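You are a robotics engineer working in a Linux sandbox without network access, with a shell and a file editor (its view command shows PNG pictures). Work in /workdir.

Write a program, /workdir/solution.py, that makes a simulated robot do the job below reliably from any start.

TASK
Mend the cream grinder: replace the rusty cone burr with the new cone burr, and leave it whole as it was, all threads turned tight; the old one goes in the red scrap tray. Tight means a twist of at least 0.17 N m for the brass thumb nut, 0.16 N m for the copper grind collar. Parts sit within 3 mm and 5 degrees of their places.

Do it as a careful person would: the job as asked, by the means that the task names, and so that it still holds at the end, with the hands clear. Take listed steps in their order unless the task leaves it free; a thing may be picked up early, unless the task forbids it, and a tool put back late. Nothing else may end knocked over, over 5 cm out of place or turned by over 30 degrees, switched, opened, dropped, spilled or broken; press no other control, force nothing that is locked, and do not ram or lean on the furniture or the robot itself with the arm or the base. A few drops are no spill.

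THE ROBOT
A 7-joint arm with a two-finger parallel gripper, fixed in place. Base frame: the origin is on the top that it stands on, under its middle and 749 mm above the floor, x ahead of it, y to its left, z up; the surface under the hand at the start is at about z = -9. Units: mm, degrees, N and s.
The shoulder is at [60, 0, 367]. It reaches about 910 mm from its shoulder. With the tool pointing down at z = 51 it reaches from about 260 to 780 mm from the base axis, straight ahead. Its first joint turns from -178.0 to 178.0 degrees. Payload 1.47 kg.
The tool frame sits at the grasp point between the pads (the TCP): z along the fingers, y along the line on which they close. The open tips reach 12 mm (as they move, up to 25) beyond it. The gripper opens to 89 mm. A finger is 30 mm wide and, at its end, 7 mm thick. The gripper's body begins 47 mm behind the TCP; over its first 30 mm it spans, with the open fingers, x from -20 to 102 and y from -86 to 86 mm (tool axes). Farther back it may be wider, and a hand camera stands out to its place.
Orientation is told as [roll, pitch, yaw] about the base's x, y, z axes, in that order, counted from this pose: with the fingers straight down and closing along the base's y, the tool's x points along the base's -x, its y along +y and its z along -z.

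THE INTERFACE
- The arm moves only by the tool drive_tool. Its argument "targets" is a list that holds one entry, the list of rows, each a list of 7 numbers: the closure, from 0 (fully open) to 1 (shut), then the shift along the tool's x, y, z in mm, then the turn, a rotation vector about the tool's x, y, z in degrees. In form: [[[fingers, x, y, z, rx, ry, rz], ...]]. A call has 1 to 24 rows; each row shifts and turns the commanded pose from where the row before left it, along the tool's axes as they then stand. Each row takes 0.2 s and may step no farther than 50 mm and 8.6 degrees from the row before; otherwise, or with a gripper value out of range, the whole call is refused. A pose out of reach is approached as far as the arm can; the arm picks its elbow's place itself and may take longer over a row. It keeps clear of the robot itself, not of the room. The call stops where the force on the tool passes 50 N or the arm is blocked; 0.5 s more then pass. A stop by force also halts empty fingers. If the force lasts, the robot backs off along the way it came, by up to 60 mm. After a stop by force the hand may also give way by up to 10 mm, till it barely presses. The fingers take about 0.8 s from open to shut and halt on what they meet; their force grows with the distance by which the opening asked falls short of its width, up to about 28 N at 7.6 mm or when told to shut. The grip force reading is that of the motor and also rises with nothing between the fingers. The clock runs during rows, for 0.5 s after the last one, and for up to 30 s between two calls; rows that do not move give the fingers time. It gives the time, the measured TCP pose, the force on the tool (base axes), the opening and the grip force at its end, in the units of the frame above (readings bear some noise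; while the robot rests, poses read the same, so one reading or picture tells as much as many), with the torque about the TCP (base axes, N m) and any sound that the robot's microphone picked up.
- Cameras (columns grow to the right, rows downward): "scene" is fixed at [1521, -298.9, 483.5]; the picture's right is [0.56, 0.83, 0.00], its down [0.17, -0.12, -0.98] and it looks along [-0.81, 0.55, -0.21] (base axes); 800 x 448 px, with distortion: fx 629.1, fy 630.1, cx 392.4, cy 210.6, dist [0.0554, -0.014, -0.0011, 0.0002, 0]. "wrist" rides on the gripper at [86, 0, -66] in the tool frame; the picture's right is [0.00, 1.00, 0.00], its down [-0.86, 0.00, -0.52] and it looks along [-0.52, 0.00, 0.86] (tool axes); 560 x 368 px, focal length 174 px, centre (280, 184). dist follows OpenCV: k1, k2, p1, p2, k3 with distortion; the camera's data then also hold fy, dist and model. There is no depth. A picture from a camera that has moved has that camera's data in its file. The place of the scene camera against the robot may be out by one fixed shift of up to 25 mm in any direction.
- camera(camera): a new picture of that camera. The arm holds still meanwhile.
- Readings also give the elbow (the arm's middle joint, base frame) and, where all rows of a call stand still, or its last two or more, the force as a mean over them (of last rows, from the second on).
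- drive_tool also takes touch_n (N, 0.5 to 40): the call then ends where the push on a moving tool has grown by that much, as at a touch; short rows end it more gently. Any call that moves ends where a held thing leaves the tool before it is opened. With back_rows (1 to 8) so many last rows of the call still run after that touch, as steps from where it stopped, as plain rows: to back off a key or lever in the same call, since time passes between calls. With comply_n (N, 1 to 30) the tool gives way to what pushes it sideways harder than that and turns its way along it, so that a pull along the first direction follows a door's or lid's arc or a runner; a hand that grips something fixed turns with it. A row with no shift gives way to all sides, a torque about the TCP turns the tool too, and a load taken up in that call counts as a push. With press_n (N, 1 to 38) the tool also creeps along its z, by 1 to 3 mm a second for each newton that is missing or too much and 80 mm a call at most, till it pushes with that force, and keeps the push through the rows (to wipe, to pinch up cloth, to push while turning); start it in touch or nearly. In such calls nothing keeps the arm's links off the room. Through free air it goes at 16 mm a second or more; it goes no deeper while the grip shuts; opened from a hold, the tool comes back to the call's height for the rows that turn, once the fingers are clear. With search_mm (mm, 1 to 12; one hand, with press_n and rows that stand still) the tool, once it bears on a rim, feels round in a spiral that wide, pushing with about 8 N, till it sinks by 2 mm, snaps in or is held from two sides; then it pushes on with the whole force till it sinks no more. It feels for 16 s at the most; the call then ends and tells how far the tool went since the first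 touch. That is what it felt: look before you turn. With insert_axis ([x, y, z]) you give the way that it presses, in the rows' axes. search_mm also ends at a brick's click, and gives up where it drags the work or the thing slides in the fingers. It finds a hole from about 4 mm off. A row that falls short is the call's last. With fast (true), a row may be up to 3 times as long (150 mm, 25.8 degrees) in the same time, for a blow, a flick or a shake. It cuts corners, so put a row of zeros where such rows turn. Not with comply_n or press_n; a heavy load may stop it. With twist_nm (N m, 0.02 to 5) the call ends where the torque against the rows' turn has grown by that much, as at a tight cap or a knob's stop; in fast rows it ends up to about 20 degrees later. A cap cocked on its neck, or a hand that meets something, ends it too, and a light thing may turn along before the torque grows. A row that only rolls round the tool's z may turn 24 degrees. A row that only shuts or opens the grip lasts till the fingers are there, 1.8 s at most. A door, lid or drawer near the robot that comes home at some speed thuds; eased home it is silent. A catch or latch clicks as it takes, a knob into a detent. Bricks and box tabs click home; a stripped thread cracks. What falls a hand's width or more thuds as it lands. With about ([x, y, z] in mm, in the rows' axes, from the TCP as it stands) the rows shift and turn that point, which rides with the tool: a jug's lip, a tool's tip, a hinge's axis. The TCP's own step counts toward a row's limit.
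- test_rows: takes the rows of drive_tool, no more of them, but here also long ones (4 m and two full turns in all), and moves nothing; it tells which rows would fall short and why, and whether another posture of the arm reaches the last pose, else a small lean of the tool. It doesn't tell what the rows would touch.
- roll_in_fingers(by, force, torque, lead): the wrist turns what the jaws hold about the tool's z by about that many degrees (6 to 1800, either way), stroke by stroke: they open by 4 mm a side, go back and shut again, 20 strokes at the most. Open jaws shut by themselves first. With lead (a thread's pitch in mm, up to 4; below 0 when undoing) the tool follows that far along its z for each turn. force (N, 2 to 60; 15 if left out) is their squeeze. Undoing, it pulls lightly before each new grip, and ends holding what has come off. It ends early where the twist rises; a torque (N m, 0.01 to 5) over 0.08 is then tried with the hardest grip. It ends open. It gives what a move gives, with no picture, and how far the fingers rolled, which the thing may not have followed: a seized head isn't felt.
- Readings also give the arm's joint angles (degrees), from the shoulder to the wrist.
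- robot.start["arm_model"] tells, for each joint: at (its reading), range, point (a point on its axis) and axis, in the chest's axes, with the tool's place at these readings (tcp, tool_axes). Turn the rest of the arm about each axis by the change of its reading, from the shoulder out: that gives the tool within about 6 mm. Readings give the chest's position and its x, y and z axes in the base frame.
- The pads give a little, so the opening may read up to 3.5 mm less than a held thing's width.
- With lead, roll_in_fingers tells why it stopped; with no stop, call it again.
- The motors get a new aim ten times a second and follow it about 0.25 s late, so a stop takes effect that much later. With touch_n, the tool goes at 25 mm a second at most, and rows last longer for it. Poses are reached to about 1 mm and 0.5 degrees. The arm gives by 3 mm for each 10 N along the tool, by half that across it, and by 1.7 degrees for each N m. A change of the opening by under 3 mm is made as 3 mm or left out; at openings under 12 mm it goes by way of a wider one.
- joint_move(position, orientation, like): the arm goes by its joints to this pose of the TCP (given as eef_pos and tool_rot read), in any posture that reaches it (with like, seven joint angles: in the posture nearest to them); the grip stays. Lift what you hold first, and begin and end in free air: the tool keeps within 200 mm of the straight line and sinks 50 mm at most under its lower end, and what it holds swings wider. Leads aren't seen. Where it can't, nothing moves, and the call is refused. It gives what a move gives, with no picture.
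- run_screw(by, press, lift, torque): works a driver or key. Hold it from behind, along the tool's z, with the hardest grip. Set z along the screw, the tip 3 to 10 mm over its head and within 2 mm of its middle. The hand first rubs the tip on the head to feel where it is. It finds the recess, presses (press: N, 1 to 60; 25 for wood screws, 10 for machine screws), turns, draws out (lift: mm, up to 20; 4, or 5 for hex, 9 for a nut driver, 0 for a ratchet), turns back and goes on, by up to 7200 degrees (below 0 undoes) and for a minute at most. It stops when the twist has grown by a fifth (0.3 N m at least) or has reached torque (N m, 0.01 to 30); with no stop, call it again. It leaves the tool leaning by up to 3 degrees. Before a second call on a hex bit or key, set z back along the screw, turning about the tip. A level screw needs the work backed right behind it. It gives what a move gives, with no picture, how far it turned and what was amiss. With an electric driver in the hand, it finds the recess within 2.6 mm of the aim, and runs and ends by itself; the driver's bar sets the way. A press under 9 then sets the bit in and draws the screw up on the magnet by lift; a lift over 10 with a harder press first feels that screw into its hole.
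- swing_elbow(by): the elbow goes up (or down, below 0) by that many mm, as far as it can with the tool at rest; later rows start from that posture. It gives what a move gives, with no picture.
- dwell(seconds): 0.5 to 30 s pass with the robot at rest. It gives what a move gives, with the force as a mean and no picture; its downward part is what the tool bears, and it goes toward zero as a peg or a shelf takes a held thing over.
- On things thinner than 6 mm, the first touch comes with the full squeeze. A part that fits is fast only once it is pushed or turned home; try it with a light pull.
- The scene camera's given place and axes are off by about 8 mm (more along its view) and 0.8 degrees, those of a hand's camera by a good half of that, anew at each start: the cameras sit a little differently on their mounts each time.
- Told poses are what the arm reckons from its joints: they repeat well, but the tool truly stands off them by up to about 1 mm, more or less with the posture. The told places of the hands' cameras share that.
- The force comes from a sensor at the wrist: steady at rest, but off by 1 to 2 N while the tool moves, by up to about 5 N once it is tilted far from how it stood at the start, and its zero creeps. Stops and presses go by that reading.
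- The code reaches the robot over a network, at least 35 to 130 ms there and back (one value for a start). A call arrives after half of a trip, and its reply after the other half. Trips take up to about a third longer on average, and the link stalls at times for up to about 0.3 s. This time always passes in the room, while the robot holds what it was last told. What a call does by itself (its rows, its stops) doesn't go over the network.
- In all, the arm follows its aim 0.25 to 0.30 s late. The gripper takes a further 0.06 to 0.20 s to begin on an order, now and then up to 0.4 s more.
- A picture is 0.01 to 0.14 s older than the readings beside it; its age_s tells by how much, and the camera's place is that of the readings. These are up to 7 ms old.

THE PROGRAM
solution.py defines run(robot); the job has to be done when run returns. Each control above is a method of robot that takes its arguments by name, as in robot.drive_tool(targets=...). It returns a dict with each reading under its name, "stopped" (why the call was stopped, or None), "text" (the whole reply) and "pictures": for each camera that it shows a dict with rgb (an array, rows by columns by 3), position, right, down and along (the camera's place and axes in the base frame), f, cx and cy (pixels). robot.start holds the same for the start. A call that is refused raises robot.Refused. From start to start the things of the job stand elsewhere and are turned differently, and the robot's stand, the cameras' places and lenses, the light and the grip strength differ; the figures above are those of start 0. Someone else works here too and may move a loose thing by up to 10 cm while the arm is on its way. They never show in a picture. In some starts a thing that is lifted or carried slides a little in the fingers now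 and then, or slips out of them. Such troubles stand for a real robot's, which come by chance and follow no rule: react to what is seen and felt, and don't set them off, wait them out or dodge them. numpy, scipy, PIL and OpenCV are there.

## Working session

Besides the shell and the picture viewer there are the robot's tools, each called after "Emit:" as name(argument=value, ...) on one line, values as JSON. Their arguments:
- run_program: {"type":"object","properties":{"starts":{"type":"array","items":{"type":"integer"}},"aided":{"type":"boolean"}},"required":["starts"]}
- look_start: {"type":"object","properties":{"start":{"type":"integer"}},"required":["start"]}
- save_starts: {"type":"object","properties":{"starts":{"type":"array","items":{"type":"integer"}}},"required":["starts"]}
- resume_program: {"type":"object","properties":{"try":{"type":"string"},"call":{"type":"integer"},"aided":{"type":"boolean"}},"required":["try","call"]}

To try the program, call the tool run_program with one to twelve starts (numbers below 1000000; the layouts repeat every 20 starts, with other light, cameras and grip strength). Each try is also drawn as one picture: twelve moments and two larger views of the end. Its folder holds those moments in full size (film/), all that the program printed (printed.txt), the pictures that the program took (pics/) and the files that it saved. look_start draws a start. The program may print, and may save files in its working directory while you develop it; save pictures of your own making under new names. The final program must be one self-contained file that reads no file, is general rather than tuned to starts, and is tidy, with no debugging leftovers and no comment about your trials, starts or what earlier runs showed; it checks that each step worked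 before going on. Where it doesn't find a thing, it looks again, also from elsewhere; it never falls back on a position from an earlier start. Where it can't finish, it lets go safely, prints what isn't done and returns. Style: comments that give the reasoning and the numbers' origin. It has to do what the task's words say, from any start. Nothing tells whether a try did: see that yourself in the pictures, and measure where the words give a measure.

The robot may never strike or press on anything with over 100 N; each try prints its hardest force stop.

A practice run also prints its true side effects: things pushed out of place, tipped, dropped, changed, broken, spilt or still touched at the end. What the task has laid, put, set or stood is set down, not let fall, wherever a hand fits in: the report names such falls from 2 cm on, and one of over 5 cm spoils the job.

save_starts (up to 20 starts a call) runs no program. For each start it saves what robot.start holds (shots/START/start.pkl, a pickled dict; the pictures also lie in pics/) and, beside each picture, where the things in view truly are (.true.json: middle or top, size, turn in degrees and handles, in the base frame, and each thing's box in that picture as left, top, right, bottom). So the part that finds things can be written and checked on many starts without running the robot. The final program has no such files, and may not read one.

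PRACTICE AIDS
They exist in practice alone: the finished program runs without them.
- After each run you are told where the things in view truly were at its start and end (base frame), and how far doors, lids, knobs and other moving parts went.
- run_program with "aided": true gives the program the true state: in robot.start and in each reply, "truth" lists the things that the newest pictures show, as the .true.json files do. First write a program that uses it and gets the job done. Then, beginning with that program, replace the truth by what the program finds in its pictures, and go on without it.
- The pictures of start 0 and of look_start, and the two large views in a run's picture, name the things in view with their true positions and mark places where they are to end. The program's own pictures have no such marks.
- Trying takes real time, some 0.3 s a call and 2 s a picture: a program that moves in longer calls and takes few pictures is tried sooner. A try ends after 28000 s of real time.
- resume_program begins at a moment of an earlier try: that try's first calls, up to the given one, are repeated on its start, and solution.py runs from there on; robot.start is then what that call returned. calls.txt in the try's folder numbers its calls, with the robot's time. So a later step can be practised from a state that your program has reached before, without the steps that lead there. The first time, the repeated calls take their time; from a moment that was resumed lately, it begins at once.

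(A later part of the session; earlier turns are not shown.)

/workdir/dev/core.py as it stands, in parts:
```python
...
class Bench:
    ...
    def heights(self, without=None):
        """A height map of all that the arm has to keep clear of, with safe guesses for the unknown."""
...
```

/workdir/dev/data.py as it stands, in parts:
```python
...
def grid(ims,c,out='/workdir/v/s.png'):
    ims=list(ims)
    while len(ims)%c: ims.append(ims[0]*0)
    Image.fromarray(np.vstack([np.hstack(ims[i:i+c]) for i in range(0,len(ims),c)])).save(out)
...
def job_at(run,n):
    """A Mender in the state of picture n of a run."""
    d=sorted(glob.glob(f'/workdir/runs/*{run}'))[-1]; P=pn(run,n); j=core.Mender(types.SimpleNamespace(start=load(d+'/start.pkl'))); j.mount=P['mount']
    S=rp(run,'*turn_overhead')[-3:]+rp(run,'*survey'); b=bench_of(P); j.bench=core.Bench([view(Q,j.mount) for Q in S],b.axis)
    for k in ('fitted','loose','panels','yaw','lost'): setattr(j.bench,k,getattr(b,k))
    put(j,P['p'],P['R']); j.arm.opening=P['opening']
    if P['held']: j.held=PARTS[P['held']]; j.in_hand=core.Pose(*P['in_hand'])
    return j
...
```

Emit:
run_program(starts=[9,13,3,6,11,15], aided=true)

```text
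start 9: the program ran to its end; ended at 2299 s after 706 calls; force stops 0; side effects: burr bellows on the floor; picture: runs/042_start9/film.png
truly, at the start (base frame, mm): cream grinder middle [513.0, 208.0, 86.0], turned -25.0 degrees; new cone burr middle [736.0, 237.0, 22.0], turned 73.0 degrees; dosing hopper middle [521.0, 225.0, 186.0], turned -25.0 degrees; bellows middle [521.0, 225.0, 221.0], turned -25.0 degrees; bellows lid middle [521.0, 225.0, 250.0], turned -25.0 degrees; copper grind collar middle [521.0, 225.0, 155.0], turned -25.0 degrees; red scrap tray top [328.0, 311.0, -1.0], turned -2.0 degrees; red scrap tray middle [328.0, 311.0, 8.0], turned -2.0 degrees
truly, at the end (base frame, mm): cream grinder middle [513.0, 208.0, 86.0], turned -25.0 degrees; new cone burr middle [736.0, 237.0, 22.0], turned 73.0 degrees; ring burr middle [521.0, 225.0, 150.0], turned -25.0 degrees; dosing hopper middle [528.0, 137.0, 38.0], turned -25.0 degrees; bellows middle [969.0, -1735.0, -710.0], turned -112.0 degrees; bellows lid middle [544.0, -67.0, 11.0], turned -15.0 degrees; brass thumb nut middle [521.0, 225.0, 174.0], turned -25.0 degrees; copper grind collar middle [521.0, 225.0, 155.0], turned -25.0 degrees; rusty cone burr middle [521.0, 225.0, 152.0], turned -25.0 degrees; red scrap tray top [328.0, 311.0, -1.0], turned -2.0 degrees; red scrap tray middle [328.0, 311.0, 8.0], turned -2.0 degrees
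truly, parts that move: brown cake box front wall turns from 90 (shut) to 0 (open) degrees: -0 at the start, -0 to -0 on the way, -0 at the end; brown cake box wall top turns from 90 (shut) to 0 (open) degrees: -0 at the start, -0 to -0 on the way, -0 at the end
DROP hopper with its bellows and lid [534.5 106.1 234. ] 0.0 [('dosing hopper', [528.0, 137.0, 38.0], 53), ('bellows', [969.0, -1735.0, -710.0], 90), ('bellows lid', [544.0, -67.0, 11.0], 145)]
Trying again: the hopper with its bellows and lid slipped out of the fingers.
Trying again: the hopper with its bellows and lid is nowhere to be seen.
Trying again: the hopper with its bellows and lid is nowhere to be seen.
Going on piece by piece: the hopper with its bellows and lid is nowhere to be seen.
Trying again: the bellows is nowhere to be seen.
Trying again: the bellows is nowhere to be seen.
Trying again: the bellows is nowhere to be seen.
Giving up: the bellows is nowhere to be seen.
Not done: find the bellows; find the dosing hopper; take off the bellows lid; take off the bellows; take off the dosing hopper; take off the copper grind collar; take off the ring burr; take off the brass thumb nut; put the rusty cone burr in the scrap tray; fit the new cone burr; fit the brass thumb nut; fit the ring burr; fit the copper grind collar; fit the dosing hopper; fit the bellows; fit the bellows lid; see that the rusty cone burr is still in the tray.

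start 13: the program ran to its end; ended at 637 s after 277 calls; force stops 0; side effects: none; picture: runs/042_start13/film.png
truly, at the start (base frame, mm): cream grinder middle [168.0, 487.0, 87.0], turned -53.0 degrees; new cone burr middle [298.0, 311.0, 23.0], turned -125.0 degrees; dosing hopper middle [183.0, 498.0, 186.0], turned -53.0 degrees; bellows middle [183.0, 498.0, 222.0], turned -53.0 degrees; bellows lid middle [183.0, 498.0, 250.0], turned -53.0 degrees; copper grind collar middle [183.0, 498.0, 156.0], turned -53.0 degrees; red scrap tray top [7.0, 681.0, 0.0], turned -40.0 degrees
truly, at the end (base frame, mm): cream grinder middle [168.0, 487.0, 87.0], turned -53.0 degrees; new cone burr middle [298.0, 311.0, 23.0], turned -125.0 degrees; dosing hopper middle [184.0, 499.0, 186.0], turned 36.0 degrees; bellows middle [-152.0, 407.0, 17.0], turned 174.0 degrees; bellows lid middle [-46.0, 424.0, 11.0], turned 44.0 degrees; brass thumb nut middle [183.0, 498.0, 174.0], turned -53.0 degrees; copper grind collar middle [183.0, 498.0, 156.0], turned -53.0 degrees; rusty cone burr middle [183.0, 498.0, 153.0], turned -53.0 degrees; red scrap tray top [7.0, 681.0, 0.0], turned -40.0 degrees; red t-shirt middle [381.0, 628.0, 17.0], its own corners (two of the hem, then the upper outer ends) [[351.0, 582.0, -1.0], [382.0, 635.0, -3.0], [441.0, 593.0, -3.0], [284.0, 703.0, -3.0]], the middle of its top edge [402.0, 682.0, -3.0], 22% lying open
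DROP hopper with its bellows and lid [-13.4 568.6 232.7] 0.0 [('dosing hopper', [-20.0, 517.0, 24.0], 87), ('bellows', [-28.0, 481.0, 24.0], 90), ('bellows lid', [-44.0, 424.0, 12.0], 145)]
Trying again: the hopper with its bellows and lid slipped out of the fingers.
Trying again: the arm was stopped on its way.
Trying again: the hopper with its bellows and lid is nowhere to be seen.
Going on piece by piece: the hopper with its bellows and lid is nowhere to be seen.
Trying again: there is nothing to bear the bellows.
Trying again: the bellows does not sit right.
Trying again: the arm was stopped on its way.
Giving up: the arm was stopped on its way.
Not done: fit the bellows; fit the bellows lid; see that the rusty cone burr is still in the tray.

start 3: the program ran to its end; ended at 166 s after 90 calls; force stops 0; side effects: none; picture: runs/042_start3/film.png
truly, at the start (base frame, mm): cream grinder middle [392.0, 446.0, 84.0], turned 22.0 degrees; new cone burr middle [562.0, 369.0, 20.0], turned 63.0 degrees; dosing hopper middle [385.0, 464.0, 184.0], turned 22.0 degrees; bellows middle [385.0, 464.0, 220.0], turned 22.0 degrees; bellows lid middle [385.0, 464.0, 248.0], turned 22.0 degrees; copper grind collar middle [385.0, 464.0, 154.0], turned 22.0 degrees; red scrap tray top [158.0, 438.0, -3.0], turned 13.0 degrees
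truly, at the end (base frame, mm): cream grinder middle [392.0, 446.0, 84.0], turned 22.0 degrees; new cone burr middle [562.0, 369.0, 20.0], turned 63.0 degrees; dosing hopper middle [385.0, 464.0, 184.0], turned 25.0 degrees; bellows middle [385.0, 464.0, 220.0], turned 25.0 degrees; bellows lid middle [385.0, 464.0, 248.0], turned 25.0 degrees; copper grind collar middle [385.0, 464.0, 154.0], turned 22.0 degrees; red scrap tray top [158.0, 438.0, -3.0], turned 13.0 degrees; red t-shirt middle [344.0, 668.0, 15.0], its own corners (two of the hem, then the upper outer ends) [[369.0, 618.0, -4.0], [338.0, 672.0, -5.0], [404.0, 703.0, -6.0], [230.0, 620.0, -5.0]], the middle of its top edge [307.0, 712.0, -5.0], 22% lying open
DROP hopper with its bellows and lid [334.3 323.3 120.5] 0.0 [('dosing hopper', [298.0, 337.0, 16.0], 0), ('bellows', [297.0, 336.0, 51.0], 0), ('bellows lid', [297.0, 336.0, 80.0], 0)]
Trying again: the hopper with its bellows and lid slipped out of the fingers.
The grinder is mended.

start 6: the program ran to its end; ended at 2475 s after 670 calls; force stops 8, the hardest at 69 N; side effects: none; picture: runs/042_start6/film.png
truly, at the start (base frame, mm): cream grinder middle [219.0, 420.0, 82.0], turned -144.0 degrees; new cone burr middle [231.0, 113.0, 18.0], turned 130.0 degrees; dosing hopper middle [231.0, 404.0, 182.0], turned -144.0 degrees; bellows middle [231.0, 404.0, 218.0], turned -144.0 degrees; bellows lid middle [231.0, 404.0, 246.0], turned -144.0 degrees; copper grind collar middle [231.0, 404.0, 151.0], turned -144.0 degrees; red scrap tray top [439.0, 524.0, -5.0], turned -128.0 degrees
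truly, at the end (base frame, mm): cream grinder middle [219.0, 420.0, 82.0], turned -144.0 degrees; new cone burr middle [231.0, 113.0, 18.0], turned 130.0 degrees; ring burr middle [231.0, 404.0, 146.0], turned -144.0 degrees; dosing hopper middle [326.0, 438.0, 19.0], turned -178.0 degrees; bellows middle [419.0, 335.0, 12.0], turned 134.0 degrees; brass thumb nut middle [231.0, 404.0, 170.0], turned -144.0 degrees; copper grind collar middle [231.0, 404.0, 151.0], turned -144.0 degrees; rusty cone burr middle [231.0, 404.0, 148.0], turned -144.0 degrees; red scrap tray top [439.0, 524.0, -5.0], turned -127.0 degrees
truly, parts that move: mill crank turns from 0 (shut) to 360 (open) degrees: 0 at the start, 0 to 0 on the way, 0 at the end
DROP hopper with its bellows and lid [331.  403.6 224.3] 0.0 [('dosing hopper', [326.0, 438.0, 19.0], 70), ('bellows', [419.0, 335.0, 12.0], 0), ('bellows lid', [794.0, 612.0, 6.0], 0)]
Trying again: the hopper with its bellows and lid slipped out of the fingers.
Trying again: the hopper with its bellows and lid is nowhere to be seen.
Trying again: the hopper with its bellows and lid is nowhere to be seen.
Going on piece by piece: the hopper with its bellows and lid is nowhere to be seen.
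Trying again: the arm was stopped on its way.
Trying again: the arm was stopped on its way.
Trying again: the arm was stopped on its way.
Giving up: the arm was stopped on its way.
Not done: find the bellows lid; find the bellows; find the dosing hopper; take off the bellows lid; take off the bellows; take off the dosing hopper; take off the copper grind collar; take off the ring burr; take off the brass thumb nut; put the rusty cone burr in the scrap tray; fit the new cone burr; fit the brass thumb nut; fit the ring burr; fit the copper grind collar; fit the dosing hopper; fit the bellows; fit the bellows lid; see that the rusty cone burr is still in the tray.

start 11: the program ran to its end; ended at 2321 s after 712 calls; force stops 0; side effects: none; picture: runs/042_start11/film.png
truly, at the start (base frame, mm): cream grinder middle [379.0, 299.0, 88.0], turned -3.0 degrees; new cone burr middle [693.0, 353.0, 9.0], turned -13.0 degrees; dosing hopper middle [380.0, 318.0, 187.0], turned -3.0 degrees; bellows middle [380.0, 318.0, 223.0], turned -3.0 degrees; bellows lid middle [380.0, 318.0, 251.0], turned -3.0 degrees; copper grind collar middle [380.0, 318.0, 157.0], turned -3.0 degrees; red scrap tray top [153.0, 356.0, 1.0], turned -35.0 degrees
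truly, at the end (base frame, mm): cream grinder middle [379.0, 299.0, 88.0], turned -3.0 degrees; new cone burr middle [693.0, 353.0, 9.0], turned -13.0 degrees; dosing hopper middle [471.0, 367.0, 25.0], turned -164.0 degrees; bellows middle [468.0, 407.0, 25.0], turned -173.0 degrees; bellows lid middle [507.0, 491.0, 13.0], turned 120.0 degrees; brass thumb nut middle [380.0, 318.0, 175.0], turned -3.0 degrees; copper grind collar middle [380.0, 318.0, 157.0], turned -3.0 degrees; red scrap tray top [153.0, 356.0, 1.0], turned -35.0 degrees
truly, parts that move: brown cake box right front ear turns from 90 (shut) to 0 (open) degrees: -0 at the start, -0 to -0 on the way, -0 at the end; brown cake box right side turns from 90 (shut) to 0 (open) degrees: 0 at the start, 0 to 0 on the way, 0 at the end
DROP hopper with its bellows and lid [525.  331.  205.7] 0.0 [('dosing hopper', [471.0, 367.0, 25.0], 87), ('bellows', [468.0, 407.0, 25.0], 90), ('bellows lid', [507.0, 491.0, 13.0], 145)]
Trying again: the hopper with its bellows and lid slipped out of the fingers.
Trying again: the hopper with its bellows and lid is nowhere to be seen.
Trying again: the hopper with its bellows and lid is nowhere to be seen.
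Going on piece by piece: the hopper with its bellows and lid is nowhere to be seen.
Trying again: the dosing hopper cannot be reached.
Trying again: the dosing hopper is nowhere to be seen.
Trying again: the dosing hopper cannot be reached.
Giving up: the dosing hopper is nowhere to be seen.
Not done: fit the dosing hopper; fit the bellows; fit the bellows lid; see that the rusty cone burr is still in the tray.

start 15: the program ran to its end; ended at 623 s after 288 calls; force stops 0; side effects: none; picture: runs/042_start15/film.png
truly, at the start (base frame, mm): cream grinder middle [491.0, -229.0, 82.0], turned -38.0 degrees; new cone burr middle [734.0, -258.0, 18.0], turned -71.0 degrees; dosing hopper middle [503.0, -214.0, 181.0], turned -38.0 degrees; bellows middle [503.0, -214.0, 217.0], turned -38.0 degrees; bellows lid middle [503.0, -214.0, 245.0], turned -38.0 degrees; copper grind collar middle [503.0, -214.0, 151.0], turned -38.0 degrees; red scrap tray top [362.0, 113.0, -5.0], turned -82.0 degrees; red scrap tray middle [362.0, 113.0, 3.0], turned -82.0 degrees
truly, at the end (base frame, mm): cream grinder middle [491.0, -229.0, 82.0], turned -38.0 degrees; new cone burr middle [734.0, -258.0, 18.0], turned -71.0 degrees; dosing hopper middle [503.0, -215.0, 181.0], turned -14.0 degrees; bellows middle [503.0, -215.0, 217.0], turned -66.0 degrees; bellows lid middle [503.0, -215.0, 245.0], turned -120.0 degrees; copper grind collar middle [503.0, -214.0, 151.0], turned -38.0 degrees; red scrap tray top [363.0, 114.0, -5.0], turned -83.0 degrees
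DROP hopper with its bellows and lid [ 284.8 -100.   110.6] 18.0 [('dosing hopper', [276.0, -83.0, 16.0], 11), ('bellows', [282.0, -85.0, 51.0], 11), ('bellows lid', [288.0, -87.0, 79.0], 11)]
Trying again: the hopper with its bellows and lid slipped out of the fingers.
Trying again: the hopper with its bellows and lid cannot be reached.
Trying again: the hopper with its bellows and lid cannot be reached.
Going on piece by piece: the hopper with its bellows and lid cannot be reached.
The grinder is mended.
```

```bash
cd /workdir/runs/042_start6; grep -B3 'stopped on its way' log.txt | grep -v ' pic ' | cut -c1-290 | head -20; echo; cd ../042_start13; grep -B3 'stopped on its way' log.txt | grep -v ' pic ' | cut -c1-290; grep -B9 'nothing to bear' log.txt | cut -c1-200;  grep -B42 'not sit right' log.txt | grep -v ' pic ' | cut -c1-200
```

```text
   #205 t742 24r d[852.6 -247.2 -155.0] rz76 | [338.0 -499.6 301.5] H(-172.1 l-6.3,-1.3) F [31.5 10.2 -4.0] T2.13 o87.2    
   #206 t744 24r d[753.0 -130.0 -91.2] rz84 | [330.7 -497.3 302.8] H(-168.3 l-5.3,0.8) F [0.7 0.7 0.2] T-0.04 o88.4 row 4: the force on the tool passed its limit at 55 N (the readings are from after the stop)   
  #208 t745 24r d[816.9 -16.8 129.6] rz111 | [300.4 -475.1 288.6] H(-165.8 l-5.4,5.4) F [11.3 39.9 0.7] T1.83 o88.0 row 4: the force on the tool passed its limit at 69 N (the readings are from after the stop)   
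 !!find Trouble('the arm was stopped on its way')
--
   #352 t1315 24r d[852.4 -247.9 -155.4] rz76 | [338.0 -499.9 301.1] H(-172.1 l-6.3,-1.5) F [31.2 9.3 -3.7] T2.15 o87.2    
   #353 t1316 24r d[753.0 -130.2 -91.4] rz84 | [332.9 -498.7 301.4] H(-169.3 l-6.0,0.3) F [-0.3 0.0 0.2] T0.03 o88.8 row 2: the force on the tool passed its limit at 56 N (the readings are from after the stop)   
  #355 t1318 24r d[821.0 -24.1 125.2] rz110 | [317.3 -490.8 302.6] H(-165.0 l-6.5,4.4) F [-2.2 -3.2 -0.8] T0.04 o87.6 row 3: the force on the tool passed its limit at 67 N (the readings are from after the stop)   
 !!find Trouble('the arm was stopped on its way')
--
   #501 t1897 24r d[852.7 -247.0 -155.4] rz76 | [337.7 -499.8 300.9] H(-171.9 l-6.3,-1.4) F [31.7 10.7 -2.5] T2.20 o87.2    
   #502 t1899 24r d[753.1 -129.9 -91.3] rz84 | [333.2 -498.1 301.8] H(-169.4 l-6.0,0.0) F [0.1 0.2 -0.4] T0.01 o88.4 row 2: the force on the tool passed its limit at 55 N (the readings are from after the stop)   
  #504 t1900 24r d[821.2 -25.7 123.0] rz110 | [328.9 -492.7 304.9] H(-167.6 l-5.1,1.0) F [-0.4 0.1 0.4] T0.03 o88.8 row 3: the force on the tool passed its limit at 56 N (the readings are from after the stop)   
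 !!find Trouble('the arm was stopped on its way')
--
   #650 t2461 24r d[852.6 -246.9 -155.3] rz76 | [337.8 -500.4 302.3] H(-171.9 l-6.6,-1.3) F [31.1 11.0 -2.5] T2.13 o87.2    
   #651 t2463 24r d[753.0 -129.8 -91.4] rz84 | [333.4 -499.4 302.5] H(-169.6 l-6.2,0.2) F [0.5 -0.8 0.3] T0.00 o88.8 row 2: the force on the tool passed its limit at 55 N (the readings are from after the stop)   
  #653 t2464 24r d[822.1 -26.0 125.6] rz110 | [323.1 -492.1 306.8] H(-164.3 l-6.9,3.5) F [5.6 0.7 1.8] T-0.03 o88.8 row 4: the force on the tool passed its limit at 66 N (the readings are from after the stop)   
 !!find Trouble('the arm was stopped on its way')

   #38 t63 16r d[1.4 -21.1 0.0] rz115 | [-11.5 553.8 181.4] H(97.4 l0.3,0.2) F [0.0 0.0 -0.2] T0.00 o88.7    
   #41 t65 16r d[1.4 -21.1 0.2] rz115 | [-12.2 554.7 180.9] H(88.8 l0.2,0.1) F [0.0 -0.1 -0.1] T0.00 o88.7 row 3: the arm was blocked (arm near the robot's body)   
  !!find Trouble('the arm was stopped on its way')
--
    #270 t630 16r d[1.3 -21.2 0.1] rz115 | [-144.8 392.3 104.3] H(117.3 l0.1,0.2) F [-0.1 0.1 -0.4] T0.00 o88.7    
    #273 t632 16r d[1.3 -21.0 -0.2] rz115 | [-156.1 399.1 104.7] H(55.9 l-0.0,0.1) F [0.0 0.1 -0.4] T0.01 o88.7 row 10: the arm was blocked (arm near the robot's body)   
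   !!examine Trouble('the arm was stopped on its way')
--
 >make_handy bellows
  >find bellows
   #275 t633 8r d[-5.2 -13.6 -76.1] rz53 | [-155.8 399.4 105.2] H(55.4 l-0.0,0.1) F [-0.3 0.1 -0.4] T-0.01 o88.7 row 2: the arm was blocked (arm near the robot's body)   
  !!find Trouble('the arm was stopped on its way')
   #153 t364 12r d[-19.8 -0.0 53.4] rz0 touch_n=4.00 | [-35.2 451.3 39.2] H(76.8 l20.1,-4.8) F [0.2 0.1 0.0] T0.02 o76.0    
   #154 t366 4r d[-2.0 0.0 5.7] rz0 touch_n=3.00 | [-35.5 450.5 33.3] H(76.8 l20.0,-4.8) F [0.3 0.3 -0.1] T0.02 o76.0    
    #155 t368 4r d[0.0 0.0 0.0] rz0 | [-35.4 450.5 33.8] H(76.8 l20.0,-4.8) F [0.4 0.1 0.4] T0.03 o53.3    
   =shut_on P([31.2 0.0 21.5] t110.1@180) None 1.50
   #156 t370 7r d[22.9 0.0 -61.3] rz0 | [-35.0 450.2 99.4] H(76.9 l20.0,-4.8) F [-0.1 0.1 -0.5] T0.01 o53.3  true[-34.0, 454.0, 96.0] tilt137  
   >set_down [-73.0 524.4 44.0] H(104.2 l-38.8,-9.8)
    #158 t374 13r d[85.6 -32.2 -2.3] rz-26 | [-73.7 524.9 71.5] H(104.3 l-38.6,-10.0) F [-0.1 0.1 -0.4] T0.00 o53.3  true[-73.0, 524.0, 67.0] tilt77  
    #159 t375 5r d[14.5 0.2 17.7] rz0 touch_n=4.00 | [-73.4 524.3 49.1] H(104.3 l-38.6,-10.0) F [0.1 -0.2 -0.4] T0.00 o53.3  true[-73.0, 524.0, 44.0] tilt77  
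    #160 t378 11r d[10.9 0.4 13.1] rz0 touch_n=3.00 | [-73.1 524.3 31.9] H(104.4 l-38.7,-10.1) F [-0.3 0.1 -0.7] T0.04 o53.3  true[-73.0, 523.0, 27.0] tilt77  
   !!set_down Trouble('there is nothing to bear the bellows')
    #158 t374 13r d[85.6 -32.2 -2.3] rz-26 | [-73.7 524.9 71.5] H(104.3 l-38.6,-10.0) F [-0.1 0.1 -0.4] T0.00 o53.3  true[-73.0, 524.0, 67.0] tilt77  
    #159 t375 5r d[14.5 0.2 17.7] rz0 touch_n=4.00 | [-73.4 524.3 49.1] H(104.3 l-38.6,-10.0) F [0.1 -0.2 -0.4] T0.00 o53.3  true[-73.0, 524.0, 44.0] tilt77  
    #160 t378 11r d[10.9 0.4 13.1] rz0 touch_n=3.00 | [-73.1 524.3 31.9] H(104.4 l-38.7,-10.1) F [-0.3 0.1 -0.7] T0.04 o53.3  true[-73.0, 523.0, 27.0] tilt77  
   !!set_down Trouble('there is nothing to bear the bellows')
>fit bellows
 >make_handy bellows
  >find bellows
 >insert bellows
  >offer bellows
   #162 t384 24r d[-237.3 214.7 -123.0] rz24 | [149.3 424.4 254.1] H(78.0 l-2.9,0.6) F [0.0 0.4 -0.2] T0.02 o53.3  true[150.0, 427.0, 250.0] tilt114  
   #163 t385 2r d[-6.4 15.2 -0.5] rz2 | [162.8 414.9 255.0] H(75.9 l-0.2,0.3) F [-0.1 0.1 -0.7] T0.01 o53.3  true[163.0, 417.0, 251.0] tilt116  
   =sight_held P([31.2 0.0 21.5] t110.1@180) 0.00 (0.08, [0.0 0.0 6.2])
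    =fit_upright -> (P([183.9 497.4 137.7] t0.0@0), 0.73) 
   =sight_grinder True [183.7 497.5 -4.2] 306.50
   #165 t386 3r d[53.9 0.3 -0.0] rz-0 | [175.9 467.7 254.3] H(75.9 l-0.1,0.2) F [0.2 0.1 -0.8] T0.02 o53.3  true[177.0, 470.0, 250.0] tilt116  
  #166 t388 4r d[-0.0 0.0 19.9] rz0 touch_n=4.00 | [176.0 467.3 244.0] H(75.9 l0.0,0.2) F [0.2 0.1 -0.6] T0.02 o53.3 row 4: touch true[176.0, 465.0, 245.0] tilt128  
  =sight_held P([31.2 0.0 21.5] t110.1@180) 0.00 (0.10, [0.0 0.0 9.0])
  >coax bellows 0
   #168 t389 3r d[0.0 0.0 0.0] rz0 press_n=5 insert_axis=(-0.00, 0.00, 1.00) | [176.1 467.3 239.6] H(75.9 l0.1,0.2) F [0.2 -0.2 0.3] T0.02 o53.6  true[176.0, 465.0, 241.0] tilt128  
   #169 t390 24r d[-0.1 0.1 37.2] rz0 touch_n=3.00 | [175.6 466.5 236.7] H(75.9 l0.0,0.2) F [0.0 0.1 -0.6] T0.02 o53.3 row 3: touch true[174.0, 460.0, 240.0] tilt138  
  =sight_held P([31.2 0.0 21.5] t110.1@180) 0.00 (0.09, [0.0 0.0 -7.0])
  >coax bellows 1
   #171 t403 3r d[0.0 0.0 0.0] rz0 press_n=7 search_mm=3 insert_axis=(-0.00, 0.00, 1.00) | [176.2 467.5 162.0] H(75.8 l0.6,-0.1) F [-0.4 -2.1 3.1] T0.01 o52.7  true[29.0, 270.0, 25.0] tilt90  
   #172 t404 24r d[-0.4 0.1 37.2] rz0 touch_n=3.00 | [176.2 467.3 162.1] H(75.8 l0.3,0.0) F [0.1 -1.0 1.0] T0.00 o52.7 row 2: touch true[29.0, 270.0, 25.0] tilt90  
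  =sight_held P([31.2 0.0 21.5] t110.1@180) 0.00 (0.20, [0.0 0.0 -1.2])
 #174 t406 4r d[0.0 0.0 0.0] rz0 | [176.2 467.5 162.2] H(75.8 l-0.2,0.0) F [0.0 0.2 0.1] T0.03 o81.5    
 #175 t408 8r d[1.3 -0.2 -120.7] rz0 | [175.6 469.3 282.2] H(75.9 l0.0,-0.0) F [0.1 0.1 -0.4] T0.01 o81.5    
  =fit_upright -> (P([183.7 498.6 137.8] t0.0@0), 0.39) 
 =sight_grinder True [183.7 498.1 -4.2] 306.50
 =sits_right False 0.27 [0.1 0.6 -3.2] 2.38
 #178 t412 16r d[9.2 -30.2 -10.5] rz115 | [172.2 506.9 292.3] H(-38.5 l-0.5,0.3) F [0.1 -0.1 -0.2] T0.02 o88.7    
 #181 t416 16r d[1.4 21.1 -0.1] rz-115 | [180.1 482.5 292.8] H(76.3 l-0.3,-0.2) F [0.1 0.1 -0.1] T0.01 o88.7    
 #184 t420 16r d[1.5 21.2 0.0] rz-115 | [198.9 499.8 292.8] H(-169.0 l-0.2,-0.2) F [0.0 -0.2 -0.3] T0.01 o88.7    
 =sits_right False 0.16 [0.1 0.4 -5.6] 0.19
!!fit Trouble('the bellows does not sit right')
```

View /workdir/runs/042_start6/film.png

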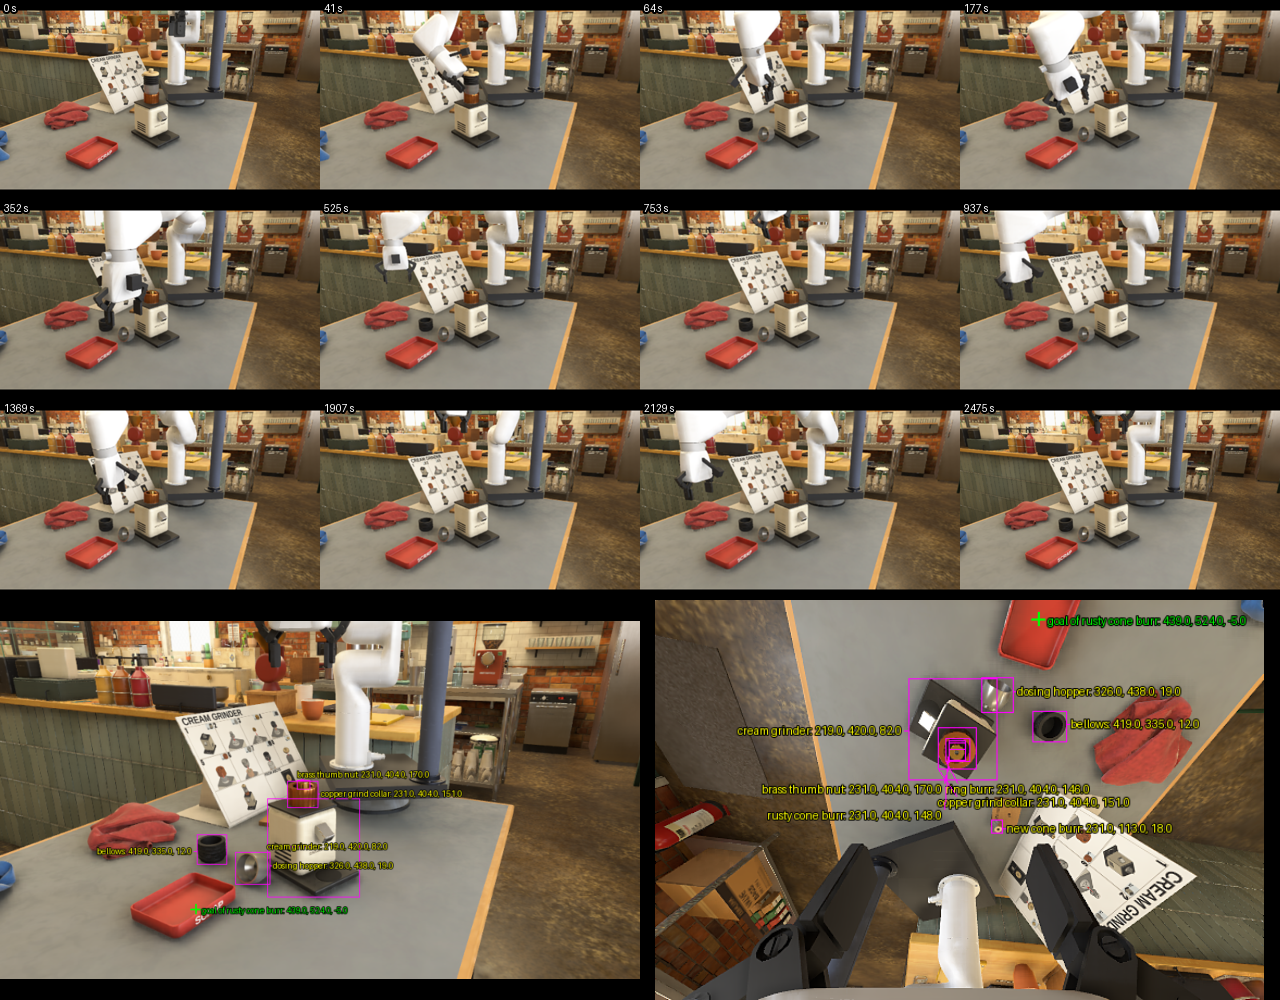

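```bash
cd /workdir/dev; grep -B12 -m1 'passed its limit' ../runs/042_start6/log.txt | cut -c1-170; python3 - <<'E'
from data import *
from core import *
ims=[]
for r in ('042_start6','042_start13','040_start47','039_start18','040_start54','039_start17'):
    j=job_at(r,12); H=j.bench.heights()
    im=cv2.applyColorMap(np.sqrt(np.clip(H.top-j.bench.z,0,255)*255).astype(np.uint8)[50:,150:],cv2.COLORMAP_JET)[::-1,:,::-1].copy()
    if r=='042_start6': cv2.circle(im,(int((338+1200)/4-150),int(600-(-500+1200)/4)),5,(255,255,255),-1)
    ims.append(cv2.resize(im,None,fx=.75,fy=.75))
grid(ims,3)
E
```

```text
  #194 t692 21r d[-39.3 -9.1 -26.8] rz-114 | [556.5 -50.9 236.3] H(110.9 l0.1,0.0) F [0.2 -0.1 -0.7] T0.01 o88.4    
  #195 pic 57 find
  =resting_places lid -> ((0.09, P([665.6 111.8 21.6] t95.5@-54)), (0.08, P([689.0 97.0 20.3] t90.6@87)), (0.08, P([505.7 23.6 21.7] t95.1@-135)), (0.07, P([660.7 64.8 21
  #197 t710 10r d[102.2 256.6 79.5] rz-19 | [743.2 162.4 173.3] H(129.2 l2.7,-11.7) F [-0.4 0.0 -0.2] T-0.01 o88.8    
  #198 pic 58 find
  #200 t715 20r d[33.5 -26.3 -4.6] rz134 | [756.2 184.4 176.5] H(-5.4 l-0.0,-0.2) F [-0.2 0.0 -0.4] T-0.01 o88.8    
  #201 pic 59 find
  #203 t719 13r d[-14.0 11.1 1.8] rz94 | [736.1 188.5 173.7] H(-100.5 l3.0,-11.7) F [-0.3 0.0 -0.5] T-0.03 o88.8    
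  #204 pic 60 find
  =resting_places lid -> ((0.09, P([688.0 132.6 32.6] t88.9@-55)), (0.09, P([704.3 137.7 19.8] t88.3@-53)), (0.08, P([693.1 134.4 32.3] t90.0@-51)), (0.08, P([722.0 119.1
  >right_elbow [-225.1 -75.3 249.3] H(77.2 l5.1,-23.5)
   #205 t742 24r d[852.6 -247.2 -155.0] rz76 | [338.0 -499.6 301.5] H(-172.1 l-6.3,-1.3) F [31.5 10.2 -4.0] T2.13 o87.2    
   #206 t744 24r d[753.0 -130.0 -91.2] rz84 | [330.7 -497.3 302.8] H(-168.3 l-5.3,0.8) F [0.7 0.7 0.2] T-0.04 o88.4 row 4: the force on the tool passed its limit at 55 N 
```

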